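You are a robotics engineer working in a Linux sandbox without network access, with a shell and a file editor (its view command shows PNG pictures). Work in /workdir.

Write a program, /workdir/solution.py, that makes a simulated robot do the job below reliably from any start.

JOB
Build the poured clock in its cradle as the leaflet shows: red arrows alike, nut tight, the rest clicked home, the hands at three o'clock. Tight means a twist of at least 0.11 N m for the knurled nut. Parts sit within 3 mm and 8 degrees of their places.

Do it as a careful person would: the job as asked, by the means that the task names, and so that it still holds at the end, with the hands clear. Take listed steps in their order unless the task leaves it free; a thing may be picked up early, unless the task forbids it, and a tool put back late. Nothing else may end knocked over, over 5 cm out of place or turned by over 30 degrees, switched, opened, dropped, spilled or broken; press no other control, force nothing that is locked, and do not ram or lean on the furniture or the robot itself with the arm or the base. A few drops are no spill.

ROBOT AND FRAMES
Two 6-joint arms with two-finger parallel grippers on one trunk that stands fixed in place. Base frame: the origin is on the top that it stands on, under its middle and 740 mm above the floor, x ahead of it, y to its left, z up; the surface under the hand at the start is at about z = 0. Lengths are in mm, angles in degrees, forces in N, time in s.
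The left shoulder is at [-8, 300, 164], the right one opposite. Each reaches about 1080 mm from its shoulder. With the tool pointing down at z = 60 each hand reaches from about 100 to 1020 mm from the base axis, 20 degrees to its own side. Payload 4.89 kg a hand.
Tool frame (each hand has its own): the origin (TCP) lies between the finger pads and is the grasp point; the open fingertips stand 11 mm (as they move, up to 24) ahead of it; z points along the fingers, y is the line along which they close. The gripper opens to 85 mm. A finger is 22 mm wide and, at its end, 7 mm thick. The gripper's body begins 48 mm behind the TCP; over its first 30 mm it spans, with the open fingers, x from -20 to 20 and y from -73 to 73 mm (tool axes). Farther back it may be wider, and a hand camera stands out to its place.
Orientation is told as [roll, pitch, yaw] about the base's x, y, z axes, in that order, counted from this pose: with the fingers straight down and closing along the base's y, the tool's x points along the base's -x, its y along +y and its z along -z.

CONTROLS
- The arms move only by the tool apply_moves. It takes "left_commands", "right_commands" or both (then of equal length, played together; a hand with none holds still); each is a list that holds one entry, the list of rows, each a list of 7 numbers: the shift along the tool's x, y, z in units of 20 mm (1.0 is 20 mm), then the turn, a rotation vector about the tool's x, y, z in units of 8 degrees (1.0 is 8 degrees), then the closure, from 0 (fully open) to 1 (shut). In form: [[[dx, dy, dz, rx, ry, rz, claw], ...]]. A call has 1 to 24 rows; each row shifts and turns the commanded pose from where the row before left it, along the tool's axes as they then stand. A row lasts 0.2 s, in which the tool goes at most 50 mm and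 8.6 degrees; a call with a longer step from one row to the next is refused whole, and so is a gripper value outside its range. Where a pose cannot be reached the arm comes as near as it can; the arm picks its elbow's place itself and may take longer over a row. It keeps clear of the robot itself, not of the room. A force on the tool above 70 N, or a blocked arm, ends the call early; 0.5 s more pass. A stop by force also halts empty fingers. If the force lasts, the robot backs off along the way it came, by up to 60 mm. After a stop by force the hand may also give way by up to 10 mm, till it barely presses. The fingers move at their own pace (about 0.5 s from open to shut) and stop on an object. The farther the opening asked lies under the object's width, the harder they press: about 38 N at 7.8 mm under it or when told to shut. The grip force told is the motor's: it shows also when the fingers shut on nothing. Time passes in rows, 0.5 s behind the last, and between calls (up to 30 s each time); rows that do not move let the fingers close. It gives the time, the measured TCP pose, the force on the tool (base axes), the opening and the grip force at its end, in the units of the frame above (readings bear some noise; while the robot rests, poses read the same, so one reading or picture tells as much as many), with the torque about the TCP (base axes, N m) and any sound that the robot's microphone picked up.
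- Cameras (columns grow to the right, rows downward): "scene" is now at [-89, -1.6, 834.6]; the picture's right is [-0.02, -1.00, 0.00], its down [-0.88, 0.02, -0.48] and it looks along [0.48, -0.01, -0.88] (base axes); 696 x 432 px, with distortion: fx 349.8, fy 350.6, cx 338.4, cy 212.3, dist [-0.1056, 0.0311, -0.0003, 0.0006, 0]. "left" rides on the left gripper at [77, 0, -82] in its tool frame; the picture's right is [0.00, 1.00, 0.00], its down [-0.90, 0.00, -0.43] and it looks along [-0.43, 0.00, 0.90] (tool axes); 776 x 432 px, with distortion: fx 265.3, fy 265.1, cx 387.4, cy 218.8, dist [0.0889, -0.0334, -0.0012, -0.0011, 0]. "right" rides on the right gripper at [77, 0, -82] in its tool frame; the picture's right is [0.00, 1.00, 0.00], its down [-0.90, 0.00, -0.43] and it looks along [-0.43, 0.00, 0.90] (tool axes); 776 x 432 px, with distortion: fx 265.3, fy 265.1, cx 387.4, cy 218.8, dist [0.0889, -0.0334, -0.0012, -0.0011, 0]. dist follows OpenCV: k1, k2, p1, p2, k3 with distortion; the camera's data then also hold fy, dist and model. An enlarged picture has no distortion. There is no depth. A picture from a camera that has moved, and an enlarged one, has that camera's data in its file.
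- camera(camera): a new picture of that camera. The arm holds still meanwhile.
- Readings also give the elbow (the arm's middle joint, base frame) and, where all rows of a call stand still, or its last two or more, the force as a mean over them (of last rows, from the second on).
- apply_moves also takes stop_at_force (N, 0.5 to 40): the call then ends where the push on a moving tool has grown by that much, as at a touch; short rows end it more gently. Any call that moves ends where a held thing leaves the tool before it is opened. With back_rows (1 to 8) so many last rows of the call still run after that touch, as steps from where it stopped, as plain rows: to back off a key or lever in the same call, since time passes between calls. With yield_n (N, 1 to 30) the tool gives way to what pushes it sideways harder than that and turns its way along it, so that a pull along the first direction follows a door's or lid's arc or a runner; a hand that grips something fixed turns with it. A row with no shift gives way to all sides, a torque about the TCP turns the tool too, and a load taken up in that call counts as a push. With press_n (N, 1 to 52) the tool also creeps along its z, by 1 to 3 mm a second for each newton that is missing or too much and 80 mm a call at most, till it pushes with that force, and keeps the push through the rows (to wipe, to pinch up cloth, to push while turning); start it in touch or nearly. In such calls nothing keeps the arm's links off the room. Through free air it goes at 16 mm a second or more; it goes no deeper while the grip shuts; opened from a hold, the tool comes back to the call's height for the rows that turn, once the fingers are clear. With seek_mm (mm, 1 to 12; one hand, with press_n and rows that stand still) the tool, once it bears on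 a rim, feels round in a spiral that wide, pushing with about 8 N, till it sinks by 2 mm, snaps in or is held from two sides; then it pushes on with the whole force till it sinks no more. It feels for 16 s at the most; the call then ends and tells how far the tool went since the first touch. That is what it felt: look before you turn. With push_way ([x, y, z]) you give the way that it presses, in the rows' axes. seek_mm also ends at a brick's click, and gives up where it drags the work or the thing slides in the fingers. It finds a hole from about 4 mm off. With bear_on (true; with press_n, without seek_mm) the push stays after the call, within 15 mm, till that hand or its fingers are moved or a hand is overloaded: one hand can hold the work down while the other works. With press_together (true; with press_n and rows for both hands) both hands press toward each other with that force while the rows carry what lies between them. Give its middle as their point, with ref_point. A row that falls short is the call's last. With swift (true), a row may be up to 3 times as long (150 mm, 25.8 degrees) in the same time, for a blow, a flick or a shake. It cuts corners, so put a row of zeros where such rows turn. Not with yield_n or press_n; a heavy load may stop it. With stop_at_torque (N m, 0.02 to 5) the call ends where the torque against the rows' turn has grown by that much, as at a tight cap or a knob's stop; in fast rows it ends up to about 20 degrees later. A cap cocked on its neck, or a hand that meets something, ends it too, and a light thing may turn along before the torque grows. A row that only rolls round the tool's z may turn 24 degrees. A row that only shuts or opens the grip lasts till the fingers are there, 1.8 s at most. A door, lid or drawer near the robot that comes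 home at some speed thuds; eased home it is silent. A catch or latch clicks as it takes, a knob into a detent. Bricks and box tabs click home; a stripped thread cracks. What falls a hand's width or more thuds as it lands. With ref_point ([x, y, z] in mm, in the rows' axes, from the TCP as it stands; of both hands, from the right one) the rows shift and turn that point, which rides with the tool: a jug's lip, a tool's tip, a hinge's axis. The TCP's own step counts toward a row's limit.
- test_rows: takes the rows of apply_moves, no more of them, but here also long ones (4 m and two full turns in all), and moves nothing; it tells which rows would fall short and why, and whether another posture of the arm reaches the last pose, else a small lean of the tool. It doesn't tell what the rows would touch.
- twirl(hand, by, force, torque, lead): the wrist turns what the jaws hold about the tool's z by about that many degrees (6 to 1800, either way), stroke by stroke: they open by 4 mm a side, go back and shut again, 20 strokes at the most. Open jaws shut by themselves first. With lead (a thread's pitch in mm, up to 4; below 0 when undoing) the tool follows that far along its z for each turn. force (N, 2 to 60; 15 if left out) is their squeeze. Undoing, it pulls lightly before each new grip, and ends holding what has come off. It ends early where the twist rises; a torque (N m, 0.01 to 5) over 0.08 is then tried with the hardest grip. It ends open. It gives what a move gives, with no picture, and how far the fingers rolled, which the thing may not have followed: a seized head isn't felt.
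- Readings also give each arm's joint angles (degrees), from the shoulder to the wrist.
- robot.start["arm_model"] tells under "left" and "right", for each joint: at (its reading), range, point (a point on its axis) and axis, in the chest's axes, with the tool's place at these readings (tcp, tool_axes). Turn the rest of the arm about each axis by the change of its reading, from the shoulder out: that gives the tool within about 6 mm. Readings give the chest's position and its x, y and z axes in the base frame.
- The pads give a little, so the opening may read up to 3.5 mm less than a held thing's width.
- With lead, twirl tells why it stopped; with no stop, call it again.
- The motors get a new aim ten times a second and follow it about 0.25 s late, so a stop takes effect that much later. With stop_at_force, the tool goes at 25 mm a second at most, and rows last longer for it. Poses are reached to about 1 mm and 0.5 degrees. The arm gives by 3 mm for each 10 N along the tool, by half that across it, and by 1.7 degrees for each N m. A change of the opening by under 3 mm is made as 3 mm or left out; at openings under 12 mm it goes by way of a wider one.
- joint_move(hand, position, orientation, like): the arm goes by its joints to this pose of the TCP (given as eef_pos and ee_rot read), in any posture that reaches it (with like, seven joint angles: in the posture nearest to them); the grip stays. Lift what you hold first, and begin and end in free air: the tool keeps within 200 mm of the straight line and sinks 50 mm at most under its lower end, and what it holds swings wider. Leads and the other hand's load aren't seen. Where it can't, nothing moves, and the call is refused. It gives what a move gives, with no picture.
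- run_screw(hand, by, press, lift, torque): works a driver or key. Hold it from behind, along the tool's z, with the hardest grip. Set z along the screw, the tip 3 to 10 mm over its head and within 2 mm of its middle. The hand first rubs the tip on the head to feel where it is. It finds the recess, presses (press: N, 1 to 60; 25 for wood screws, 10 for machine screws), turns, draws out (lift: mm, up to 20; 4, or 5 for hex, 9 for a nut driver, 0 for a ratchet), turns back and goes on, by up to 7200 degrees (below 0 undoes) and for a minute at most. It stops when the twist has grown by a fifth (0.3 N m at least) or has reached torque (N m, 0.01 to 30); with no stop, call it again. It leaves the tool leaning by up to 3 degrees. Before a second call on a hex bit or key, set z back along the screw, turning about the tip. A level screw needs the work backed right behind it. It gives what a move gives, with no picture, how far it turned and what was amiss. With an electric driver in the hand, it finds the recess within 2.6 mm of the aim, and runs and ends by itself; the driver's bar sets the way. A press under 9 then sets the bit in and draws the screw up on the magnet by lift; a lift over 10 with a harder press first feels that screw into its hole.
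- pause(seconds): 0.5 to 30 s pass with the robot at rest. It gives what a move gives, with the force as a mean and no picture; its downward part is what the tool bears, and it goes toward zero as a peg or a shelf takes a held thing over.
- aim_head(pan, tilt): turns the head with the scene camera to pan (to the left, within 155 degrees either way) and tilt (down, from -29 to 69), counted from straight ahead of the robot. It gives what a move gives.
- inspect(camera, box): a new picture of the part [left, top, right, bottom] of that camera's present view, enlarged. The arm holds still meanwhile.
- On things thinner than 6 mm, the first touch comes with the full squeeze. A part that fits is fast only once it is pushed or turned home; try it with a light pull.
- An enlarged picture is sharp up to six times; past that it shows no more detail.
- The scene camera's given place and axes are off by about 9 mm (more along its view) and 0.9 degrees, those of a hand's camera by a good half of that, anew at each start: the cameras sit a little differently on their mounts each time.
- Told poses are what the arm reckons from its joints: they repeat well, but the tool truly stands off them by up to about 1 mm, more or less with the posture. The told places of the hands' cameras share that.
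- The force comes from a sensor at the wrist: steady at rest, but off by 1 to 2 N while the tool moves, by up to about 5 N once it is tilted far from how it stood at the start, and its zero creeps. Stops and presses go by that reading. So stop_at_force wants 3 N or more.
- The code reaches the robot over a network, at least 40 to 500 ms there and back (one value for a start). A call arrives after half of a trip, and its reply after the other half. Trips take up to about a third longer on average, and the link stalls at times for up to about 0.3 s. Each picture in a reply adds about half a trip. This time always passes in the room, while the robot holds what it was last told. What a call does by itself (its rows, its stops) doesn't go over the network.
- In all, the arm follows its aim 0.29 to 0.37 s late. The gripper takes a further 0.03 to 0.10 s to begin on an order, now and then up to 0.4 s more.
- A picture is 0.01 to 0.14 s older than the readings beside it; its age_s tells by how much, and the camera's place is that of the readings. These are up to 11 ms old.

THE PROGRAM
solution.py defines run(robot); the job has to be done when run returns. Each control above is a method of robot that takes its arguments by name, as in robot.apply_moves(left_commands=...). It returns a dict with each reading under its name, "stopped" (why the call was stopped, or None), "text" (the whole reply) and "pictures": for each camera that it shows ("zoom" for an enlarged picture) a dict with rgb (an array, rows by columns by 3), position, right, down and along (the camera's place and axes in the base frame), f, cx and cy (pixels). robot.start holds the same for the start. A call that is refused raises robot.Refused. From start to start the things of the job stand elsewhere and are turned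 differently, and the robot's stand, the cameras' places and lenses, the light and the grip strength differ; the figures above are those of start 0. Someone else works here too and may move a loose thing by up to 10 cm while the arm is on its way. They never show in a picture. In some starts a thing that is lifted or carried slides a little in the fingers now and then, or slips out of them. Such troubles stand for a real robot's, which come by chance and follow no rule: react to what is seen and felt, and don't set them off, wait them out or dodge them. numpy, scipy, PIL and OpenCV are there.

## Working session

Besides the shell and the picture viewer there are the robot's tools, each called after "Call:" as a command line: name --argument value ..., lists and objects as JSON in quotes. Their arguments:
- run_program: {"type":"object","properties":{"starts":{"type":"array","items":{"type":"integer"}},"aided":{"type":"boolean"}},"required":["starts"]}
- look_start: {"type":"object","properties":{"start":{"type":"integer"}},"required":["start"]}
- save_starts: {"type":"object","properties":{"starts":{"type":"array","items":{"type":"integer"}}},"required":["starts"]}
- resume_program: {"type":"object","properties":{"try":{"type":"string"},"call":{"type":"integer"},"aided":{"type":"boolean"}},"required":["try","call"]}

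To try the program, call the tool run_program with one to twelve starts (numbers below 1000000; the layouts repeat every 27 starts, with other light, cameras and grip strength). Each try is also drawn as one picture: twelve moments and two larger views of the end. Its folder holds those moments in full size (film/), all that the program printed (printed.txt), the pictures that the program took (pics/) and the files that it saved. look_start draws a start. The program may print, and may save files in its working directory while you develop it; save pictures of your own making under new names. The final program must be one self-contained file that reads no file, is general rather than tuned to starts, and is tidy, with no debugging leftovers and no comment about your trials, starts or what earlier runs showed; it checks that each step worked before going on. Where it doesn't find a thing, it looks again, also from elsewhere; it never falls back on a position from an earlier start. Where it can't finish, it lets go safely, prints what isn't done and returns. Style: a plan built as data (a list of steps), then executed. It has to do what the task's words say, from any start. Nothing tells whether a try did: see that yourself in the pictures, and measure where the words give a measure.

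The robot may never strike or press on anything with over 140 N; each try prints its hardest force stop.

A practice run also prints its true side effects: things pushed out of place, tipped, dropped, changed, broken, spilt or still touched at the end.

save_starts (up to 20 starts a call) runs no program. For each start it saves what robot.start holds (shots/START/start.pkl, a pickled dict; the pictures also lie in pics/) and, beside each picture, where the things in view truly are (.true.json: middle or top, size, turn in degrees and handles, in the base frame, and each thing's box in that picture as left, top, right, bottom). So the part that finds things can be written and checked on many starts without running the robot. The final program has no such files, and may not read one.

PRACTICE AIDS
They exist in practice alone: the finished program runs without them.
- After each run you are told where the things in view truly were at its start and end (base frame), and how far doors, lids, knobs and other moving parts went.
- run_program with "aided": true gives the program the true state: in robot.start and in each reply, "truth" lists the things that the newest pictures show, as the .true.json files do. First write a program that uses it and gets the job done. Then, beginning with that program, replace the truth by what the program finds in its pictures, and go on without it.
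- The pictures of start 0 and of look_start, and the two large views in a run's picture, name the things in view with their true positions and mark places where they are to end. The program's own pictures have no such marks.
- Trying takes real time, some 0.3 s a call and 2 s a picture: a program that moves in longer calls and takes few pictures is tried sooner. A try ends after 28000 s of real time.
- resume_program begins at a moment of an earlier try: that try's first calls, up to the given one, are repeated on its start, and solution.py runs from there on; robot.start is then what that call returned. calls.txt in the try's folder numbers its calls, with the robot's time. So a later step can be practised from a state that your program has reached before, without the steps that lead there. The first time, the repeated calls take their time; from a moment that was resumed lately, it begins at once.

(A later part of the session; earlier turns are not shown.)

```bash
cd /workdir; cat src/00_head.py src/05_const.py src/20_parts.py src/25_room.py src/26_hand.py
```

```text
"""Builds the poured clock in its cradle with two arms and their hand cameras.

Lengths are in mm, angles in degrees, forces in N; positions are in the base frame unless told otherwise.
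"""
import heapq
import re
from contextlib import suppress
from copy import copy
from dataclasses import dataclass, replace
from functools import lru_cache
from itertools import count as counter, islice, product

import cv2
import numpy as np
from scipy.optimize import least_squares
from scipy.spatial.distance import cdist
from scipy.spatial.transform import Rotation

HANDS = ("left", "right")
OTHER = {"left": "right", "right": "left"}
SIDE = {"left": 1.0, "right": -1.0}
UP = np.array([0.0, 0.0, 1.0])


class Trouble(Exception):
    """Something did not work; the step may be tried again."""


class Lost(Trouble):
    """A part has left the fingers."""


FULL_GAP = 85.2
TRAVEL_HEIGHT = 145.0

RACK_TOP = 14.0
RACK_HOLE_RADIUS = 3.8
RACK_HOLES = np.array([(x, y, 0.0) for x in (-40, 0, 40) for y in (-60, -20, 20, 60)])


PEG = 7.0
FACE_RADIUS, FACE_THICKNESS, FACE_TOP = 100.0, 9.0, 69.0
RING_RADIUS, SOCKET_RADIUS = 5.7, 3.2
SOCKETS = 80.0 * np.array([(np.cos(a), -np.sin(a), 0.0) for a in np.radians(np.arange(0, 360, 30))])


PLATE_RADIUS, PLATE_TOP, NEST_FLOOR, NEST_TOP = 103.8, 9.0, 44.0, 50.0
PAD = 22.0
CLOCK_ZONE = 125.0
LEAFLET_HALF = 210.0
# ---------------------------------------------------------------- the parts

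def circle(radius, count=36):
    angles = np.linspace(0, 2 * np.pi, count, endpoint=False)
    return radius * np.stack([np.cos(angles), np.sin(angles), np.zeros(count)], 1)


def lathe(*profile):
    return np.concatenate([circle(radius) + z * UP for radius, z in profile])


def slab(top, *edge):
    return np.array([(x, side * y, z) for x, y in edge for side in (-1, 1) for z in (0, top)], float)


@dataclass(eq=False)
class Kind:
    """A kind of part, upright as in the clock: convex pieces, and round edges as (radius, height, side they face)."""

    name: str
    colour: str
    pieces: list
    rims: list
    width: float
    height: float
    tilts: tuple
    symmetry: int = 0
    count: int = 1

    @property
    def points(self):
        return np.concatenate(self.pieces)

    @property
    def middle(self):
        return (self.points.min(0) + self.points.max(0)) / 2

    @property
    def reach(self):
        return float(np.linalg.norm(self.points - self.middle, axis=1).max())


def marker(name, colour, radius, tilts, count):
    pieces = [lathe((radius, 0), (radius, 8.1), (radius - 1.4, 9.5)), lathe((3, 0), (3, -6), (2, -PEG))]
    rims = [(radius - 1.4, 9.5, 1), (radius, 0, -1), (2.5, 0.5 - PEG, -1)]
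    return Kind(name, colour, pieces, rims, 2 * radius, 9.5, tilts, count=count)


def pointer(name, hole, tail, *blade):
    pieces = [lathe((8, 0), (8, 6.5)), slab(2, *blade), slab(2, (-18, tail), (0, tail))]
    return Kind(name, "white", pieces, [(8, 6.5, 1), (hole, 6.5, 1)], 16, 6.5, (0,), symmetry=1)


SMALL = marker("small marker", "silver", 6.5, (90, 0, 180, 60), 8)
LARGE = marker("large marker", "gold", 9.0, (0, 90, 180, 45), 4)
NUT = Kind("nut", "gold", [lathe((9.8, 0), (9.8, 8))], [(4.2, 8, 1), (4.2, 0, -1)], 20, 8, (0, 90))
WASHER = Kind("washer", "silver", [lathe((12, 0), (12, 3))], [(4.2, 3, 1), (12, 3, 1)], 24, 3, (0, 22, 38))
CAP = Kind("cap", "gold", [lathe((6, 0), (6, 6), (5.5, 7.6), (4.2, 8.9), (2.2, 9.7), (0.1, 10))], [(1.8, 0, -1), (6, 0, -1)], 12, 10, (0, 90, 180))
HOUR_HAND = pointer("hour hand", 2.8, 4.0, (0, 3.3), (35, 7.5), (50, 0.6))
MINUTE_HAND = pointer("minute hand", 1.8, 3.6, (0, 3.2), (50, 5.5), (70, 0.8))
MOVEMENT = Kind("movement", "black", [slab(16, (-28, 27), (-27, 28), (27, 28), (28, 27)), lathe((3.9, 16), (3.9, 38)),
                                      lathe((2.6, 38), (2.6, 45)), lathe((1.7, 45), (1.7, 56.5))], [], 56, 16, (0, 90, 123), symmetry=4)
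STRANGER = Kind("other kit's cap", "gold", [lathe((8, 0), (8, 7), (7.3, 9), (5.6, 10.6), (3, 11.6), (0.1, 12))], [], 16, 12, (0,))
MARKERS, POINTERS = [SMALL, LARGE], [HOUR_HAND, MINUTE_HAND]
SMALL_KINDS = [*MARKERS, NUT, WASHER, CAP, STRANGER]
KIT = [MOVEMENT, WASHER, NUT, *MARKERS, *POINTERS, CAP]


# ---------------------------------------------------------------- the room

@dataclass(eq=False)
class Solid:
    """A prism along its frame's z: a box of these half sizes, widened all round by a radius."""

    pose: Pose
    half: np.ndarray
    radius: float = 0.0

    @classmethod
    def box(cls, frame, *spans):
        spans = np.array(spans, float)
        return cls(Pose(frame.to_base(spans.mean(1)), frame.R), np.ptp(spans, axis=1) / 2)

    @classmethod
    def rod(cls, frame, x, y, radius, *span):
        return replace(cls.box(frame, (x, x), (y, y), span), radius=radius)

    @classmethod
    def round(cls, frame, piece):
        """The solid round a convex piece of a part."""
        low, high = piece.min(0), piece.max(0)
        if len(piece) >= len(circle(1)):
            return cls.rod(frame, 0, 0, high[0], low[2], high[2])
        return cls.box(frame, *zip(low, high))

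    @property
    def top(self):
        return self.pose.p[2] + self.half[2]

    @property
    def corners(self):
        corners = np.array(list(product((-1, 1), repeat=3))) * self.half
        return self.pose.to_base((corners[:, None] + circle(self.radius, 16)).reshape(-1, 3))

    def distance(self, points):
        x, y, z = np.moveaxis(np.abs(self.pose.to_local(points)) - self.half, -1, 0)
        flat = np.hypot(np.maximum(x, 0), np.maximum(y, 0)) + np.minimum(np.maximum(x, y), 0) - self.radius
        return np.hypot(np.maximum(flat, 0), np.maximum(z, 0)) + np.minimum(np.maximum(flat, z), 0)


def clearance(solids, points):
    """For each point, the distance to the nearest solid."""
    least = np.full(np.shape(points)[:-1], 1000.0)
    for solid in solids:
        least = np.minimum(least, solid.distance(points))
    return least


def clearances(solids, points, shifts, most=6.0):
    """For each shift of a cloud of points, its distance to the nearest solid, as far as that is under most."""
    middle = shifts.mean(0)
    spread, least = np.linalg.norm(shifts - middle, axis=1).max(), np.full(len(shifts), most)
    for solid in solids:
        close = points[solid.distance(points + middle) < spread + most]
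        least = np.minimum(least, solid.distance(shifts[:, None] + close).min(1, initial=most))
    return least


def swept(solids, points, shift=0 * UP):
    """The least distance from any solid of points that are moved along a straight line."""
    return clearances(solids, points, np.linspace(0 * UP, shift, int(norm(shift) / 6) + 1)).min()


@dataclass(eq=False)
class Thing:
    """A loose part as last seen."""

    kind: Kind
    pose: Pose
    fit: float = 0.0
    sure: bool = False

    @property
    def middle(self):
        return self.pose.to_base(self.kind.middle)

    @property
    def tilt(self):
        return lean_of(self.pose.R[:, 2])

    @property
    def foot(self):
        return float(self.pose.to_base(self.kind.points)[:, 2].min())

    @property
    def solids(self):
        return [Solid.round(self.pose, piece) for piece in self.kind.pieces]


def leaflet_at(foot, half_width):
    """The space that a leaflet takes up as it leans back from the middle of its foot."""
    return Solid.box(Pose(foot.p, foot.R @ turn(heading(90), 36)), (-4, 200), (-half_width, half_width), (0, 330))


class Room:
    """What stands on the table: floors that parts may lie on, walls that they may not, and the parts."""

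    def __init__(self, rack, cradle, arms):
        rack, here = Pose(at_height(rack.p, 0), rack.R), flat_pose(np.zeros(3), 0)
        self.rack, self.cradle = rack, cradle
        self.face = None
        self.things = []
        self.table = Solid.box(here, (-2000, 2000), (-2000, 2000), (-50, 0))
        self.bars = [Solid.box(rack, (x - 14, x + 14), (y - 4, y + 4), (0, 12))
                     for x, y in ((95, 50), (95, 8), (145, 50), (145, -9.5), (95, -55))]
        self.stands = [Solid.box(rack, (-60, 60), (-80, 80), (0, RACK_TOP)), Solid.box(rack, (60, 176), (-80, 80), (0, 4)),
                       Solid.box(rack, (-60, 0), (-180, -80), (0, 4)), Solid.rod(cradle, 0, 0, PLATE_RADIUS, 0, PLATE_TOP)]
        self.leaflet = leaflet_at(flat_pose(cradle.to_base(vec(160, 0, 0)), cradle.yaw), 330)
        self.other_leaflet = leaflet_at(flat_pose(cradle.to_base(vec(180, -900, 0)), cradle.yaw), 255)
        self.back_wall = Solid.box(cradle, (405, 500), (-1500, 1500), (0, 1200))
        self.robot = [Solid.rod(here, 0, 0, 52, 0, 900)] + [Solid.rod(here, *arm.base[:2], 77, 0, 200) for arm in arms]
        nest = ((-34, -16), NEST_TOP), ((-16, 16), NEST_FLOOR), ((16, 34), NEST_TOP)
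        self.cradle_parts = ([Solid.box(cradle, (-34, 34), span, (0, top)) for span, top in nest]
                             + [Solid.rod(cradle, *89 * heading(angle)[:2], 5, 0, 60) for angle in range(-15, 345, 60)]
                             + [Solid.rod(cradle, -30, y, 3.5, 0, 12) for y in (-62, 62)])
        self.drying_block = []
        self.fitted = []

    @property
    def disc(self):
        return [Solid.rod(self.face, 0, 0, FACE_RADIUS, -FACE_THICKNESS, 0)] if self.face else []

    @property
    def floors(self):
        """Highest first."""
        return sorted([self.table, *self.stands, *self.bars, *self.disc], key=lambda solid: -solid.top)

    @property
    def walls(self):
        fitted = [solid for thing in self.fitted for solid in thing.solids]
        return [*self.tall, *self.robot, *self.cradle_parts, *self.drying_block, *self.disc, *fitted]

    @property
    def tall(self):
        return [self.leaflet, self.other_leaflet, self.back_wall]

    def shift_face(self, face):
        """Notes that the face has moved a little with the markers in it."""
        for marker in (thing for thing in self.fitted if thing.kind in MARKERS):
            marker.pose = Pose(face.to_base(self.face.to_local(marker.pose.p)), marker.pose.R)
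        self.face = face

    def is_fitted(self, thing):
        """Whether what looks like a loose part is a marker in its socket."""
        return any(other.kind in MARKERS and other.solids[0].distance(thing.middle) < 1.5 for other in self.fitted)

    def still_loose(self, kinds):
        """Those of some kinds of which not all parts are in the clock yet."""
        return [kind for kind in kinds if sum(thing.kind is kind for thing in self.fitted) < kind.count]

    @property
    def complete(self):
        """Whether every part of the kit has been seen or fitted."""
        return all(sum(thing.kind is kind for thing in self.things + self.fitted) >= kind.count for kind in KIT)

    def within(self, point):
        """Whether a point lies in the part of the table where the job's parts can be."""
        x, y, _ = self.cradle.to_local(point)
        return point[0] > -90 and x < 260 and -600 < y < 480

    def others(self, thing):
        """The loose parts without whatever is noted at a part's place."""
        return [other for other in self.things if thing is None or norm(other.middle - thing.middle) > 8]

    def forget(self, thing):
        self.things = self.others(thing)

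    def add(self, thing):
        self.forget(thing)
        self.things.append(thing)
        return thing

    def obstacles(self, but=None):
        return self.floors + self.walls + [solid for thing in self.others(but) for solid in thing.solids]

    def level(self, point):
        """The height of the highest floor under a point, or just over it."""
        return next(floor.top for floor in self.floors
                    if floor.top < point[2] + 20 and floor.distance(at_height(point, floor.top - 0.5)) <= 0)

    def hidden(self, eye, points):
        """The share of some points that walls hide from an eye."""
        sights = points[:, None] + (eye - points)[:, None] * np.linspace(0.02, 0.8, 40)[:, None]
        walls = [wall for wall in self.walls if wall.distance(points[0]) < 200]
        return float(np.mean(clearance(walls, sights).min(1) < 0.5))


def tip_ahead(gap):
    """How far the fingertips stand ahead of the TCP; they swing on links 57.5 mm long."""
    return float(np.sqrt(57.5 ** 2 - (gap / 2 - 5.7) ** 2) - 33)


def fingers(gap):
    """Boxes round both fingers as spans along the tool's axes."""
    tip, inner = tip_ahead(gap), gap / 2
    sections = [(PAD / 2, 7, 0, 7), (PAD / 2, 12.5, 7, 30), (14, 21, 30, 38), (14, 31, 38, 57), (19.5, 14, 38, 57)]
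    return [((-width, width), sorted((side * inner, side * (inner + thickness))), (tip - back, tip - front))
            for width, thickness, front, back in sections for side in (-1, 1)]


def body(gap):
    """Boxes round the rest of the gripper, its camera and the wrist."""
    links = 63 + 10 * gap / FULL_GAP
    return [((-20, 20), sorted((side * 12, side * (gap / 2 + 40))), (-48, min(tip_ahead(gap) - 57, -40))) for side in (-1, 1)] + [
        ((-20, 20), (-links, links), (-95, -48)), ((-40, 40), (-42, 42), (-160, -75)), ((-58, -35), (-25, 25), (-118, -73)),
        ((35, 100), (-23, 23), (-125, -74)), ((-50, 50), (-50, 50), (-290, -160))]


def skin(boxes, spacing):
    """Points all over the surface of boxes."""
    points = []
    for spans in boxes:
        grid = np.stack(np.meshgrid(*[np.linspace(a, b, int((b - a) / spacing) + 2) for a, b in spans]), -1)
        outer = np.ones(grid.shape[:3], bool)
        outer[1:-1, 1:-1, 1:-1] = False
        points.append(grid[outer])
    return np.concatenate(points)


@lru_cache(maxsize=None)
def hand_skin(gap, spacing):
    """Points all over a hand, closer together on the fingers."""
    return np.concatenate([skin(fingers(gap), spacing), skin(body(gap), 3 * spacing)])


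@lru_cache(maxsize=None)
def hand_outline():
    """A few points on the open hand, without the wrist."""
    return skin(fingers(FULL_GAP / 2)[:2] + body(FULL_GAP)[:-1], 30)


@lru_cache(maxsize=None)
def finger_skin(gap, width):
    """Points all over the fingers before they shut on a part, and on their tips once they have."""
    return np.concatenate([skin(fingers(gap)[2:], 4), skin(fingers(gap)[:2] + fingers(width)[:2], 2.5)])
```

```bash
cd /workdir; cat src/50_plan.py
```

```text
# ---------------------------------------------------------------- planning grips

@dataclass(eq=False)
class Hold:
    """A way for the pads to bear on a part, in the part's frame.

    They must cover at least so much of a line that runs midway between them. They close across the part's axis
    unless a direction is given. To fit the part or pass it on, they must keep within the free heights.
    """

    width: float
    line: np.ndarray
    least: float
    free: tuple = (-np.inf, np.inf)
    closing: np.ndarray = None
    cost: float = 0.0


def round_hold(width, low, high, least, *free):
    return Hold(width, np.outer((low, high), UP), least, free)


BODY = {SMALL: round_hold(13, 0, 8, 4, 2.0, np.inf), LARGE: round_hold(18, 0, 8, 4, 2.0, np.inf),
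        NUT: round_hold(19.6, 0, 8, 4, 0.8, np.inf), WASHER: round_hold(24, -3, 3, 2.2, -7.0, np.inf),
        CAP: round_hold(12, 0, 6, 3.5, 0.8, np.inf), MOVEMENT: round_hold(56, 0, 16, 6, 2.5, np.inf),
        HOUR_HAND: round_hold(16, 0, 6.5, 3.5, 0.8, np.inf), MINUTE_HAND: round_hold(16, 0, 6.5, 3.5, 0.8, np.inf)}
BY_THE_PEG = round_hold(6, -6, 0, 3.5, -np.inf, -1.4)
BY_THE_BUSH = replace(round_hold(7.8, 18, 38, 10, 17.5, np.inf), cost=4)
PITCHES = (0, 12, -12, 24, -24, 36, -36, 48, -48)
STEEP_PITCHES = (*PITCHES, 58, 66)
REST_PITCHES = np.arange(-42, 61, 6)


def any_holds(thing):
    """All holds by which a part can be lifted, never mind how it then sits in the fingers."""
    kind = thing.kind
    holds = [replace(BODY[kind], free=(-np.inf, np.inf))] + [BY_THE_PEG] * (kind in MARKERS) + [BY_THE_BUSH] * (kind is MOVEMENT)
    if abs(thing.tilt - 90) < 15:
        across = unit(np.cross(UP, thing.pose.R[2]))
        for skew in np.radians((15, 30, 45, 60, 75, 90, 105, 120, 135, 150, 165)):
            closing, along = across * np.cos(skew) + UP * np.sin(skew), UP * np.cos(skew) - across * np.sin(skew)
            depths = kind.points @ closing
            ends = np.array([kind.points[edge].mean(0) for edge in (depths < depths.min() + 0.3, depths > depths.max() - 0.3)])
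            length = np.ptp(ends @ along) + 3
            holds.append(Hold(np.ptp(depths), ends.mean(0) + np.outer((-length / 2, length / 2), along), length - 0.1,
                              closing=closing, cost=1 + 2.5 * abs(np.sin(2 * skew))))
    return holds


@dataclass
class Grip:
    """A tool pose at which to shut the fingers from a gap, and the part's pose in the tool after that."""

    pose: Pose
    held: Pose
    hold: Hold
    gap: float
    near: Pose = None
    away: Pose = None

    @property
    def slant(self):
        """Angle between the fingers and the part's axis."""
        return lean_of(-self.held.R[:, 2])

    def tool_for(self, pose):
        """The tool pose that brings the held part to a pose."""
        return holding(self.held.p, pose.p, pose.R @ self.held.R.T)


def head_grip(kind):
    """The grip in which a hand takes a marker squarely by its head."""
    hold = BODY[kind]
    return Grip(None, Pose((tip_ahead(hold.width) + hold.free[0] + 0.5) * UP, tool_down(0).T), hold, hold.width + 11)


def grip_yaws(thing, hold):
    if hold.closing is not None:
        return bearing(thing.pose.R @ hold.closing) + vec(-90, 90)
    if thing.kind.symmetry and thing.tilt < 25 and hold is not BY_THE_BUSH:
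        return thing.pose.yaw + np.arange(0, 360, 90 if thing.kind.symmetry == 4 else 180)
    if min(thing.tilt, 180 - thing.tilt) < 9:
        return np.arange(0, 360, 15)
    return bearing(thing.pose.R[:, 2]) + vec(0, 180)


def grips_with(obstacles, thing, hold, axes, play):
    """Yields the best few grips with these tool axes and so much play on either side of the part, with their costs."""
    part = axes.T @ thing.pose.R
    if hold.closing is None:
        part = Rotation.from_rotvec(np.cross(part[:, 2], unit(part[:, 2] * (1, 0, 1)))).as_matrix() @ part
    tip, centre, line = tip_ahead(hold.width), hold.line.mean(0), part @ (hold.line[1] - hold.line[0])
    overlap = 2.6 if hold.closing is None else 1.6
    places = np.array([(x, 0, tip - depth) for x in range(-14, 15) for depth in np.arange(-1, 13, 0.4)])
    spots = (places[:, None, None] + np.linspace(-0.5, 0.5, 17)[:, None, None] * line
             + np.outer((-overlap, overlap, -3.8, 3.8, -5, 5), unit(np.cross(line, vec(0, 1, 0)))))
    on_pad = (np.abs(spots[..., 0]) <= PAD / 2) & (spots[..., 2] <= tip)
    corners = np.array([(x, 0, z) for x in (-PAD / 2, PAD / 2) for z in (tip, tip - 30)])
    heights = (corners - places[:, None]) @ part[:, 2] + centre[2]
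    good = ((on_pad[..., :2].all(-1).mean(1) * norm(line) >= hold.least)
            & (heights.min(1) >= hold.free[0]) & (heights.max(1) <= hold.free[1]))
    places, cover, gap = places[good], on_pad[good].mean((1, 2)), hold.width + 2 * play
    origins = thing.pose.to_base(centre) - places @ axes.T
    points = finger_skin(round(gap), round(hold.width)) @ axes.T
    for sample in (points[::47], points[::7], points):
        clear = clearances(obstacles, sample + UP, origins, 1.5) > 1.45 if len(places) else []
        places, cover, origins = places[clear], cover[clear], origins[clear]
    if not len(places):
        return
    cost = 10 * (1 - cover) + 0.05 * np.abs(places[:, 0]) + 1.2 * (3.4 - clearances(obstacles, points[::2], origins + 3 * UP, 3.4))
    for low, high in ((-14, -5), (-4, 4), (5, 14)):
        choice = np.flatnonzero((places[:, 0] >= low) & (places[:, 0] <= high))
        if len(choice):
            i = choice[cost[choice].argmin()]
            yield cost[i], Grip(Pose(origins[i], axes), Pose(places[i] - part @ centre, part), hold, gap)


def awkwardness(kind, axis):
    """For each of the REST_PITCHES, a cost of putting down a part that has its axis so in the tool.

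    A part is of use upright, a marker also on its side, a ring also upside down; else on its side is halfway there.
    """
    angles = np.radians(REST_PITCHES)
    tilts = np.degrees(np.arccos(np.clip(axis[0] * np.sin(angles) - axis[2] * np.cos(angles), -1, 1)))
    attitudes = {0: 0, 90: 0 if kind in MARKERS else 30, 180: 0 if kind in (NUT, WASHER) else 170}
    costs = [cost + np.interp(np.abs(tilts - tilt), (0, 8, 180), (0, 1, 170)) for tilt, cost in attitudes.items()]
    return np.min(costs, axis=0) + np.abs(REST_PITCHES) / 30


def settings(kind, grip):
    """Ways to put a held part down, as cost, pitch and the tool's height; the best first."""
    ups = np.array([tool_axes(0, pitch)[2] for pitch in REST_PITCHES]).T
    lowest = (grip.held.to_base(kind.points) @ ups).min(0)
    drops = np.maximum(lowest - (finger_skin(round(grip.gap), round(grip.hold.width)) @ ups).min(0) + 0.6, 0)
    return sorted(zip(awkwardness(kind, grip.held.R[:, 2]) + 0.4 * drops, REST_PITCHES, drops - lowest))


class Agenda:
    """A search that does the cheapest piece of work first; a piece may note further work, or a result."""

    def __init__(self):
        self.queue, self.order = [], counter()

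    def note(self, cost, work, *arguments):
        heapq.heappush(self.queue, (cost, next(self.order), work, arguments))

    def results(self):
        while self.queue:
            cost, _, work, arguments = heapq.heappop(self.queue)
            if work:
                work(cost, *arguments)
            else:
                yield arguments


class Planner:
    """Chooses hands, grips and places that the arms can reach and the room allows."""

    def __init__(self, rig, room):
        self.rig, self.room = rig, room
        self.failed = []
        self.pushed_from = []

    def round(self, thing, reach):
        return [solid for solid in self.room.obstacles(thing) if solid.distance(thing.middle) < thing.kind.reach + reach]

    def eludes(self, thing):
        """Whether the fingers have missed a part more than once where it lies."""
        return sum(apart(pose.p, thing.middle) < 25 for pose in self.failed) > 1

    def allows(self, hand, pose, gap, but=None, rise=0.0):
        """Whether a hand can be at a pose, and come down to it from higher up."""
        obstacles = self.room.obstacles(but)
        if not all(self.rig.reaches(hand, pose.shifted(height * UP), obstacles) for height in {0, rise}):
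            return False
        points = pose.to_base(hand_skin(round(gap), 3))
        return swept(obstacles, points) > 0.2 and swept(obstacles, points + 3 * UP, rise * UP) > 0.8

    def with_ways(self, hand, thing, grip):
        """The grip with a pose to come in from and one to go out to, or None where there is no such way."""
        if not self.allows(hand, grip.pose, grip.gap, thing):
            return None
        obstacles, back = self.room.obstacles(thing), -grip.pose.R[:, 2]
        points = grip.pose.to_base(hand_skin(round(grip.gap), 3)) + 2 * UP

        def open_to(shift):
            return self.allows(hand, grip.pose.shifted(shift), grip.gap, thing, rise=70) and swept(obstacles, points, shift) > 0.8

        back = next(filter(open_to, (45 * back, 85 * back)), None)
        if back is None:
            return None
        load = thing.pose.to_base(thing.kind.points) + 2 * UP
        least = min(swept(obstacles, load) - 0.3, 1.0)
        for out in [25 * UP, back] + [2 * UP + 45 * heading(angle) for angle in range(0, 360, 30)]:
            if min(swept(obstacles, load, out), swept(obstacles, load + out, 90 * UP)) > least and open_to(out):
                return replace(grip, near=grip.pose.shifted(back), away=grip.pose.shifted(out))
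        return None

    def picks(self, thing, holds, pitches, bias=lambda axes: 0, drawback=lambda hand, grip: 0):
        """Yields hands with grips that they can make, best first.

        Bias gives a further cost of the tool's axes; drawback gives one of the whole grip, or None to rule it out.
        """
        obstacles, agenda = self.round(thing, 80), Agenda()

        def place(cost, hold, axes, play):
            rough = holding(20 * UP, thing.middle, axes)
            hands = [hand for hand, arm in self.rig.arms.items() if arm.room(rough) > 0 and arm.leeway(rough) > -15]
            for (more, grip), hand in product(grips_with(obstacles, thing, hold, axes, play) if hands else [], hands):
                tried = sum(norm(pose.p - grip.pose.p) < 8 and abs(pose.R[:, 1] @ axes[:, 1]) > 0.9 for pose in self.failed)
                agenda.note(cost + more + 1.5 * tried + apart(thing.middle, self.rig.arms[hand].base) / 400, check, hand, grip)

        def check(cost, hand, grip):
            if (more := drawback(hand, grip)) is not None:
                agenda.note(cost + more, find_ways, hand, grip)

        def find_ways(cost, hand, grip):
            if grip := self.with_ways(hand, thing, grip):
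                agenda.note(cost + 0.05 * max(20 - self.rig.arms[hand].leeway(grip.pose), 0), None, hand, grip)

        for hold in holds:
            for yaw, pitch, play in product(grip_yaws(thing, hold), pitches, (4.5, 3.0)):
                axes = tool_axes(yaw, pitch)
                agenda.note(hold.cost + bias(axes) + 0.08 * abs(pitch) + 0.004 * abs(wrap(yaw)) + 4.5 - play, place, hold, axes, play)
        return agenda.results()

    def gains(self, thing, shifts):
        """For shifts of a part along a line over its floor, how much better it would lie there; 0 past an obstacle."""
        higher = [solid for solid in self.round(thing, 150) if solid.top > thing.foot + 3]
        gaps = clearances(higher, thing.pose.to_base(thing.kind.points), shifts)
        space = np.minimum(clearance(higher, thing.middle + shifts) - thing.kind.reach, 30)
        remote = np.linalg.norm(thing.middle + shifts - self.room.cradle.p * (1, 0, 0), axis=1)
        gain = space - 0.1 * remote - 0.05 * np.linalg.norm(shifts, axis=1)
        return (gain - gain[0]) * (np.minimum.accumulate(gaps) > min(gaps[0] - 0.3, 1.0))

    def behind(self, thing, way):
        """Yields poses, each with a cost, in which shut fingertips stand ready to push a part along a way."""
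        points, across = thing.pose.to_base(thing.kind.points), np.cross(UP, way)
        heights = {floor.top + 1 for floor in self.room.floors
                   if thing.foot - 3 < floor.top < points[:, 2].max() - 3 and floor.distance(thing.middle) < 45}
        rear = thing.middle + (((points - thing.middle) @ way).min() - 4) * way
        leans = [(0, 0), *product((15, 30), range(0, 360, 45))]
        for (lean, towards), swing in product(leans, (90, -90, 0, 180)):
            axes = turn(heading(bearing(way) + towards + 90), lean) @ tool_down(bearing(way) + swing)
            tips = finger_skin(0, 0) @ axes.T
            tips = tips[tips[:, 2] < tips[:, 2].min() + 9]
            front = (tips @ way).max() * way + (tips @ across).mean() * across + tips[:, 2].min() * UP
            for height, aside in product({*heights, thing.middle[2] - 2}, (0, 5, -5, 8.5, -8.5) if swing % 180 else (0, 4, -4)):
                cost = 0.1 * lean + 0.4 * abs(aside) + 0.3 * height
                yield cost, Pose(at_height(rear + aside * across, height) - front, axes)

    def pushes(self, thing):
        """Yields hands, poses of their shut fingertips, and shifts from there that push a part into the open; best first."""
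        nearest, obstacles = self.round(thing, 50), self.round(thing, 150)
        lengths, agenda = np.arange(0, 80, 4), Agenda()

        def stroke(cost, start, way, gains):
            points = start.to_base(hand_skin(0, 4)) + UP
            points = points[points[:, 2] < 90]
            meets = swept(thing.solids, points - UP, 30 * way) < -min(3, 0.35 * thing.kind.height)
            if meets and clearance(nearest, points).min() > 1.45:
                free = np.minimum.accumulate(clearances(obstacles, points, np.outer(lengths + 4, way), 2.0)) > 1.45
                if (gains * free).max() > 1:
                    agenda.note(cost + gains.max() - (gains * free).max(), check, start, way * (lengths[(gains * free).argmax()] + 4))

        def check(cost, start, shift):
            for hand in self.rig.by_nearness(start.p):
                if self.allows(hand, start, 0, rise=70) and self.allows(hand, start.shifted(shift), 0, thing, rise=70):
                    agenda.note(cost, None, hand, start, shift)

        for way in circle(1, 24):
            gains = self.gains(thing, np.outer(lengths, way))
            for cost, start in self.behind(thing, way) if gains.max() > 1 else ():
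                tried = sum(norm(pose.p - start.p) < 10 for pose in self.pushed_from)
                agenda.note(cost - gains.max() + 6 * tried, stroke, start, way, gains)
        return agenda.results()

    def placings(self, hand, grip, poses, rise):
        """Yields those of some poses that a hand can bring its part to, each with the lowest tool pose over it."""
        tips = grip.held.to_local(finger_skin(round(grip.gap), round(grip.hold.width)))[:, 2].min()
        tools = [(pose, grip.tool_for(pose).shifted(max(0.6 - tips, 0) * UP)) for pose in poses]
        for pose, tool in sorted(tools, key=lambda pair: abs(lean_and_yaw(pair[1].R)[1]) - 0.3 * apart(pair[0].p, self.rig.arms[hand].base)):
            if self.allows(hand, tool, grip.gap, rise=rise):
                yield pose, tool

    def meetings(self, giver, giving, taking):
        """Yields poses for both hands to pass a marker on: close by, low and away from the clock, in case it falls."""
        rig, taker, lean = self.rig, OTHER[giver], turn(heading(0), 45 * SIDE[giver])
        axes = max((lean.T @ tool_down(yaw) for yaw in (90, -90)), key=lambda axes: axes @ giving.held.R[:, 2] @ lean @ UP)
        points = np.array(list(product(range(160, 481, 30), range(-330, 331, 30), (55, 90, 140, 200))), float)
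        way, from_clock = (np.linalg.norm((points - place)[:, :2], axis=1) for place in (rig.aim[giver].p, self.room.cradle.p))
        over_stand = clearance(self.room.stands, points * (1, 1, 0)) < 15
        cost = way + 2 * points[:, 2] + 2 * np.maximum(190 - from_clock, 0) + 60 * over_stand
        obstacles, skin_points = self.room.obstacles(), hand_skin(40, 12)
        for point in points[np.argsort(cost)]:
            offer, take = holding(giving.held.p, point, axes), holding(taking.held.p, point, lean @ tool_down(0))
            poses = (giver, offer), (taker, take), (taker, take.shifted(lean @ (65 * UP))), (giver, offer.shifted(-50 * axes[:, 2]))
            if all(clearance(obstacles, pose.to_base(skin_points)).min() > 15 and rig.reaches(hand, pose, obstacles)
                   for hand, pose in poses):
                yield offer, take

    def free_spots(self, kind, near):
        """Places on the bare table where a part is easy to take again, the best first."""
        room = self.room
        spots = np.array([room.cradle.to_base(vec(x, y, 0)) for x in range(-240, 121, 20) for y in range(-420, 421, 20)])
        others = [solid for solid in room.obstacles() if solid is not room.table]
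        space = np.minimum(*(clearance(others, spots + z * UP) for z in (3, 65))) - kind.reach
        from_bases = np.array([[apart(spot, arm.base) for arm in self.rig.arms.values()] for spot in spots])
        from_cradle = np.linalg.norm(spots - room.cradle.p, axis=1)
        good = (space > 20) & (spots[:, 0] > 150) & (from_cradle > CLOCK_ZONE + 40) & (from_bases.min(1) > 255)
        cost = np.linalg.norm(spots - near, axis=1) / 100 + 0.15 * np.maximum(45 - space, 0) + np.maximum(from_bases.max(1) - 680, 0) / 40
        return spots[good][np.argsort(cost[good])]

    def rests(self, hand, kind, grip):
        """Yields tool poses in which a hand can leave the part that it holds on the table, as usefully as it can."""
        spots = self.free_spots(kind, self.rig.aim[hand].p)[:40:4]
        for (_, pitch, height), spot, yaw in product(settings(kind, grip)[:4], spots, (0, 60, -60, 120, -120, 180)):
            axes = tool_axes(yaw, pitch)
            pose = Pose(at_height(spot - axes @ grip.held.to_base(kind.middle), height), axes)
            if all(self.allows(hand, pose.shifted(-back * axes[:, 2]), grip.gap, rise=70) for back in (0, 45)):
                yield pose
```

```bash
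cd /workdir; cat src/55_handle.py src/58_face.py
```

```text
# ---------------------------------------------------------------- handling the small parts

@dataclass
class Seats:
    """The poses in which a part may be at home; it starts down lead above one and counts as in from loose above it."""

    kind: Kind
    poses: list
    lead: float
    loose: float

    @classmethod
    def round(cls, kind, points, lead, loose):
        return cls(kind, [flat_pose(point, yaw) for point in points for yaw in range(0, 360, 30)], lead, loose)


class Handler:
    """Picks parts up, passes them from hand to hand, brings them to their seats and puts them down."""

    def __init__(self, rig, scout):
        self.rig, self.scout, self.room = rig, scout, scout.room
        self.planner = Planner(rig, scout.room)
        self.loads = {}
        self.worked_at = []
        self.entered = None

    def fetch(self, seats):
        """Gets a part into a hand in a grip in which it can go to one of its seats; tells which hand."""
        kind = seats.kind
        for _ in range(8):
            awkward = []
            for thing in self.scout.each(lambda thing: thing.kind is kind):
                if hand := self.take_for(thing, seats):
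                    return hand
                awkward.append(thing)
            if not any(self.work_free(thing) for thing in sorted(awkward, key=self.efforts)):
                self.planner.failed.clear()
            self.scout.search(kind)
        raise Trouble(f"found no {kind.name} that can be picked up")

    def take_for(self, thing, seats):
        """Takes a standing part as it stands, and a lying marker by its peg for the other hand to take its head."""
        kind, planner = thing.kind, self.planner

        def gets_home(hand, grip):
            return next(planner.placings(hand, grip, seats.poses, seats.lead), None) is not None

        def as_it_stands(hand, grip):
            off_axis = grip.slant > 4 or abs(grip.held.p[0]) > 0.6
            blade_hidden = kind in POINTERS and grip.held.R[0, 0] < 0
            return None if kind is NUT and off_axis or not gets_home(hand, grip) else 0.06 * grip.slant + 3 * blade_hidden

        def to_pass_on(hand, grip):
            return 0.5 * (grip.held.p[0] < 0) if hand in givers else None

        if thing.tilt < 50:
            return self.take(thing, planner.picks(thing, [BODY[kind]], PITCHES, drawback=as_it_stands))
        if kind not in MARKERS or abs(thing.tilt - 90) > 12:
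            return None
        givers = [hand for hand in HANDS if gets_home(OTHER[hand], head_grip(kind))]
        giver = self.take(thing, planner.picks(thing, [BY_THE_PEG], [0], drawback=to_pass_on))
        return giver and self.hand_over(giver)

    def take(self, thing, picks):
        """Makes the first of some grips that the robot has a way to; tells with which hand, or None."""
        for hand, grip in islice(picks, 0 if self.planner.eludes(thing) else 20):
            self.rig.park(OTHER[hand])
            if path := self.rig.route(hand, grip.near, [grip.pose.shifted(-5 * UP), grip.away]):
                self.rig.set_gap(hand, grip.gap)
                self.rig.follow(hand, path, rest=2)
                self.confirm(hand, thing, grip.near)
                self.grasp(hand, thing, grip)
                return hand
        return None

    def confirm(self, hand, thing, pose):
        """Makes sure from a hand's pose just short of a part that the part has stayed where it was."""
        self.rig.settle(hand, pose)
        if not self.scout.still_there(hand, thing):
            again = self.scout.examine(thing)
            if not again or again.kind is not thing.kind or norm(again.pose.p - thing.pose.p) > 2:
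                raise Trouble(f"the {thing.kind.name} is no longer where it was")
            self.rig.park(OTHER[hand])
            self.rig.travel(hand, pose, rest=2)
            self.rig.settle(hand, pose)

    def grasp(self, hand, thing, grip):
        """Goes down round a part and takes it; for a flat washer, till the fingertips touch what it lies on."""
        rig, deeper = self.rig, 2.0 * (thing.kind is WASHER and thing.tilt < 12)
        if rig.touch(hand, grip.pose.shifted(-deeper * UP), step=5) > deeper + 1.5 or not self.shut_on(hand, grip):
            self.planner.failed.append(grip.pose)
            if rig.gap(hand) < 2:
                self.scout.nothing_at.append(thing.middle)
            rig.grip(hand, grip.gap)
            rig.move(hand, grip.near, step=10)
            raise Trouble(f"the fingers did not get hold of the {thing.kind.name}")
        off = rig.pose(hand).to_local(grip.pose.p) * (thing.kind is not NUT, 0, 1)
        self.room.forget(thing)
        self.loads[hand] = thing.kind, replace(grip, held=grip.held.shifted(off))
        self.planner.failed.append(grip.pose)
        rig.move(hand, grip.away, step=8)
        self.check_load(hand)
        self.planner.failed.pop()

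    def shut_on(self, hand, grip):
        """Shuts the fingers; on a washer only halfway at first, lest they ride up on it. Tells whether they hold the part."""
        rig = self.rig
        if grip.hold.width == WASHER.width:
            before = rig.force(hand)
            rig.grip(hand, grip.hold.width - 4)
            if rig.state[hand + "_finger_force"] < 8 or norm(rig.force(hand) - before) > 20:
                return False
        return self.fits(rig.grip(hand, 0), grip)

    @staticmethod
    def fits(gap, grip):
        """Whether the fingers stand as far apart as a grip should leave them."""
        return grip.hold.width - (3.6 if grip.hold.closing is None else 7.5) < gap < grip.hold.width + 2

    def check_load(self, hand):
        kind, grip = self.loads[hand]
        if not self.fits(self.rig.gap(hand), grip):
            raise Lost(f"the {kind.name} is no longer in the fingers")

    def hand_over(self, giver):
        """Holds a marker out by its peg, head slanting up, for the other hand to take; tells that hand."""
        rig, taker = self.rig, OTHER[giver]
        kind, giving = self.loads[giver]
        taking, obstacles = head_grip(kind), self.room.obstacles()
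        for offer, take in islice(self.planner.meetings(giver, giving, taking), 10):
            axis = -take.R[:, 2]
            ready = take.shifted(35 * axis)
            low_ways = (rig.route(giver, offer, height=height, solids=obstacles) for height in (60, 110))
            if path := next(filter(None, low_ways), None) or rig.route(giver, offer):
                rig.follow(giver, path, rest=2)
                if path := rig.route(taker, ready, [take]):
                    break
        else:
            raise Trouble("the hands have no place to meet")
        rig.set_gap(taker, taking.gap)
        rig.follow(taker, path, rest=2)
        rig.settle(giver, offer)
        rig.settle(taker, ready)
        self.check_load(giver)
        if rig.touch(taker, take, step=5) > 1.5 or not self.shut_on(taker, taking):
            rig.grip(taker, taking.gap)
            rig.move(taker, ready.shifted(30 * axis), step=15)
            raise Trouble(f"the {taker} hand did not get hold of the marker's head")
        self.loads = {taker: (kind, taking)}
        rig.grip(giver, 16)
        rig.move(giver, offer.shifted(-50 * offer.R[:, 2] - 8 * axis), step=20)
        self.check_load(taker)
        return taker

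    def bring_over(self, hand, seats):
        """Brings the held part over a seat as the camera shows them both; tells the seat and the tool's height in it."""
        rig, (kind, grip) = self.rig, self.loads[hand]
        rig.park(OTHER[hand])
        for home, down in islice(self.planner.placings(hand, grip, seats.poses, seats.lead), 12):
            if path := rig.route(hand, grip.tool_for(home.shifted((seats.lead + 25) * UP)), [down]):
                break
        else:
            raise Trouble(f"the {hand} hand has no way to the {kind.name}'s seat")
        rig.follow(hand, path, rest=2)
        if kind in MARKERS:
            home = Pose(self.scout.find_socket(hand, home.p), home.R)
        over = home.shifted(seats.lead * UP)
        rig.move(hand, grip.tool_for(over), step=10, rest=2)
        rig.settle(hand, grip.tool_for(over))
        if kind in POINTERS and abs(askew := self.scout.find_blade(hand, kind, over) or 0) > 2:
            rig.settle(hand, grip.tool_for(flat_pose(over.p, over.yaw - askew)))
        self.check_load(hand)
        return home, down.p[2]

    def insert(self, hand, seats):
        """Lowers the held part into a seat, feeling for the hole where it meets a rim, and notes which seat."""
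        rig = self.rig
        self.entered, height = self.bring_over(hand, seats)
        rig.clicked, axes = False, rig.aim[hand].R
        for seeks in range(4):
            rig.touch(hand, Pose(at_height(rig.aim[hand].p, height - 2), axes))
            if rig.clicked or rig.pose(hand).p[2] - height < seats.loose + 0.5 * seeks:
                return
            if seeks < 3:
                rig.press(hand, 9, rows=4, seek_mm=4)
        rig.withdraw(hand, (seats.lead + 10) * UP)
        self.check_load(hand)
        self.entered = None
        raise Trouble(f"the {seats.kind.name} does not go into its seat")

    def let_go(self, hand, shift=35 * UP):
        _, grip = self.loads.pop(hand)
        self.rig.grip(hand, grip.gap)
        self.rig.withdraw(hand, shift)

    def set_aside(self, thing):
        """Moves a part to an open place on the table; tells whether it could be picked up at all."""
        def bias(axes):
            return awkwardness(thing.kind, thing.pose.R[:, 2] @ axes).min()

        def drawback(hand, grip):
            return settings(thing.kind, grip)[0][0] - bias(grip.pose.R)

        hand = self.take(thing, self.planner.picks(thing, any_holds(thing), STEEP_PITCHES, bias, drawback))
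        if hand:
            self.put_down(hand)
        return bool(hand)

    def put_down(self, hand):
        rig, (kind, grip) = self.rig, self.loads[hand]
        rig.park(OTHER[hand])
        for pose in islice(self.planner.rests(hand, kind, grip), 20):
            if path := rig.route(hand, pose.shifted(25 * UP), [pose]):
                rig.follow(hand, path, rest=1)
                self.check_load(hand)
                rig.touch(hand, pose.shifted(-1.5 * UP), step=5)
                rig.move(hand, rig.aim[hand].shifted(0.5 * UP))
                now = rig.pose(hand)
                self.room.add(Thing(kind, Pose(now.to_base(grip.held.p), now.R @ grip.held.R)))
                return self.let_go(hand, -45 * now.R[:, 2])
        raise Trouble(f"there is no place to put the {kind.name} down")

    def nudge(self, thing):
        """Pushes a part some way towards the open with shut fingertips; tells whether there was a way to."""
        rig = self.rig
        for hand, start, shift in islice(self.planner.pushes(thing), 12):
            over, way = start.shifted(45 * UP), unit(shift)
            rig.park(OTHER[hand])
            if path := rig.route(hand, over, [start, start.shifted(shift)]):
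                rig.set_gap(hand, 0)
                rig.follow(hand, path, rest=2)
                rig.settle(hand, over)
                if rig.touch(hand, start, step=5) < 2:
                    short = rig.touch(hand, start.shifted(shift), force=8, step=2.5)
                    rig.move(hand, rig.aim[hand].shifted(-3 * way))
                    self.room.forget(thing)
                    self.room.add(Thing(thing.kind, thing.pose.shifted(shift - min(short + 4, norm(shift)) * way)))
                rig.withdraw(hand, 50 * UP)
                self.planner.failed.clear()
                self.planner.pushed_from.append(start)
                return True
        return False

    def work_free(self, thing):
        """Gets a part into the open, or else what is in its way; tells whether anything could be done."""
        def in_the_way(other):
            return other.kind is not STRANGER and 8 < norm(other.middle - thing.middle) < other.kind.reach + 45

        self.worked_at.append(thing.middle)
        return self.set_aside(thing) or self.nudge(thing) or any(self.set_aside(other) for other in self.scout.each(in_the_way))

    def efforts(self, thing):
        """How often it has been tried to get a part away from where it lies."""
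        return sum(norm(point - thing.middle) < 5 for point in self.worked_at)

    def empty_hands(self):
        """Puts down whatever a hand still holds, and notes where a part was lost."""
        rig = self.rig
        for hand, (kind, grip) in list(self.loads.items()):
            try:
                if rig.gap(hand) < 2:
                    raise Lost(f"the {kind.name} is gone")
                self.loads[hand], self.entered = (kind, replace(grip, hold=replace(grip.hold, width=rig.gap(hand)))), None
                self.put_down(hand)
            except Trouble as trouble:
                if not isinstance(trouble, Lost):
                    rig.touch(hand, Pose(at_height(rig.aim[hand].p, 20), rig.aim[hand].R))
                self.scout.leads.append(rig.pose(hand).p)
                self.loads.pop(hand, None)
                rig.grip(hand, grip.gap)
                rig.withdraw(hand, 35 * UP)


# ---------------------------------------------------------------- carrying the face

class FaceCarry:
    """One trip of the face to the shaft, squeezed by its rim between the sides of both hands' open fingers."""

    GAP, LIFT, SQUEEZE = 60.0, 50.0, 14.0
    RADIUS = np.sqrt(FACE_RADIUS ** 2 - (GAP / 2) ** 2)

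    def __init__(self, rig, room, goal):
        self.rig, self.planner, self.face, self.goal = rig, Planner(rig, copy(room)), room.face, goal
        self.planner.room.face = None
        self.swing, self.lean, self.side, self.radius, self.zero = 0.0, 0.0, 90.0, self.RADIUS + 8, None

    def hands(self, share, lift, aside=0 * UP):
        """Both hands' poses a share of the way along, their cameras looking inwards."""
        side = self.side + self.swing * (share - 0.5)
        centre = self.face.p + (self.goal.p - self.face.p) * share + aside + (lift - FACE_THICKNESS) * UP
        return {h: holding(vec(-PAD / 2, 0, tip_ahead(self.GAP) - 3), centre + SIDE[h] * self.radius * heading(side),
                           tool_axes(side + 180 * (h == "left"), -self.lean)) for h in HANDS}

    def paths(self, shares):
        poses = [self.hands(share, self.LIFT) for share in shares]
        return {h: [pose[h] for pose in poses] for h in HANDS}

    @property
    def shares(self):
        return np.linspace(0, 1, int(max(apart(self.face.p, self.goal.p) / 14, abs(self.swing) / 3.5, 1)) + 2)

    def trip(self):
        """Both hands' paths from the face's place to the shaft, as close together as they may come."""
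        self.radius = self.RADIUS - 10
        ends, way = (self.hands(0, 0), self.hands(1, 0)), self.paths(self.shares)
        self.radius = self.RADIUS + 8
        return {h: [ends[0][h], *way[h], ends[1][h]] for h in HANDS}

    def has_room(self):
        """Whether both hands can come down at either end of the trip, and the arms stay apart on it."""
        arms, trip = self.rig.arms, self.trip()
        return (all(arms[h].can_take(pose) for h in HANDS for pose in trip[h])
                and all(self.rig.keeps_off(trip[h], self.rig.tall, 4) for h in HANDS)
                and all(self.planner.allows(h, self.hands(share, 0)[h], self.GAP, rise=70) for share, h in product((0, 1), HANDS))
                and all(gap_between(*arms["left"].balls(left), *arms["right"].balls(right)) > 40
                        for left, right in zip(trip["left"], trip["right"])))

    def approach(self):
        """Brings the hands to opposite sides of the face, from where they can turn it as far as may be on the trip."""
        rig, wanted = self.rig, np.clip(wrap(self.goal.yaw - self.face.yaw), -90, 90)
        sides = sorted(range(20, 161, 10), key=lambda side: abs(side - 90))
        for self.swing, self.lean, self.side in product(wanted * vec(1, 0.6, 0.3, 0), (0, 9), sides):
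            with suppress(Trouble):
                if self.has_room():
                    for hand in HANDS:
                        rig.park(hand)
                    for hand in HANDS:
                        rig.set_gap(hand, self.GAP)
                        rig.travel(hand, self.hands(0, 70)[hand], rest=2)
                    if rig.can_follow(self.trip()):
                        return
        raise Trouble("the hands cannot reach round the face")

    def squeeze(self, share):
        """The smaller of the forces with which the hands press on the rim."""
        inward = heading(self.side + self.swing * (share - 0.5))
        return min(SIDE[h] * (self.rig.force(h) - self.zero[h]) @ inward for h in HANDS)

    def take(self):
        rig = self.rig
        seen, rings = face_from_rings([rig.look(hand, self.face.p, 1.2) for hand in HANDS], self.face)
        if rings < 6 or apart(seen.p, self.face.p) > 3:
            raise Trouble("the face is no longer where it was")
        rig.move_both(self.hands(0, 25), 25)
        if rig.move_both(self.hands(0, 0), 5, rest=2, stop_at_force=6):
            raise Trouble("the fingers met something beside the face")
        self.zero = {h: rig.force(h) for h in HANDS}
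        for self.radius in self.RADIUS + vec(1, -1, -3, -4, -5, -6, -7, -8, -9):
            rig.move_both(self.hands(0, 0), 1.5, rest=2)
            if self.squeeze(0) > self.SQUEEZE:
                return
        raise Trouble("the hands get no hold on the face")

    def lower(self, share, aside=0 * UP):
        """Lets the face down till it bears on something, where the hands give way by themselves."""
        self.rig.move_both(self.hands(share, -3, aside), 4, stop_at_force=6)

    def threads(self, aside):
        """Lets the face down over the tip of the shaft without easing the squeeze; tells whether the tip found the hole."""
        borne = []
        for lift in (self.LIFT - 4, 41, 37, 33):
            self.rig.move_both(self.hands(1, lift, aside), 2, rest=2)
            borne.append(sum(self.rig.force(h)[2] for h in HANDS))
            if borne[-1] - borne[0] > 7:
                self.rig.move_both(self.hands(1, self.LIFT - 4, aside), 4)
                return False
        return True

    def carry(self):
        rig = self.rig
        rig.move_both(self.hands(0, self.LIFT), 8, rest=2)
        if self.squeeze(0) < self.SQUEEZE / 2:
            raise Trouble("the face did not come along")
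        stopped = rig.play(self.paths(self.shares[1:]), rest=2)
        if stopped or self.squeeze(1) < self.SQUEEZE / 3:
            raise Trouble("the face did not arrive over the shaft")
        for aside in [0 * UP, *circle(3, 6)]:
            if self.threads(aside):
                return self.lower(1, aside)
        raise Trouble("the face does not go over the shaft")

    def take_back(self):
        """Returns the face from wherever it has got to on its way."""
        middle = (self.rig.aim["left"].p + self.rig.aim["right"].p) / 2
        share = min(self.shares, key=lambda share: apart(self.face.p + (self.goal.p - self.face.p) * share, middle))
        self.rig.move_both(self.hands(share, self.LIFT), 8)
        self.rig.play(self.paths(self.shares[self.shares <= share][::-1]))
        self.lower(0)

    def let_go(self):
        rig = self.rig
        rig.play({h: [Pose(rig.aim[h].to_base(vec(out, 0, 0)), rig.aim[h].R) for out in (1, 2, 3, 5, 8, 12, 16)] for h in HANDS})
        rig.move_both({h: rig.aim[h].shifted(80 * UP) for h in HANDS}, 30, rest=2)
        rig.aim = {h: rig.pose(h) for h in HANDS}

    def run(self):
        self.approach()
        try:
            self.take()
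            try:
                self.carry()
            except Trouble:
                self.take_back()
                raise
        finally:
            self.let_go()
```

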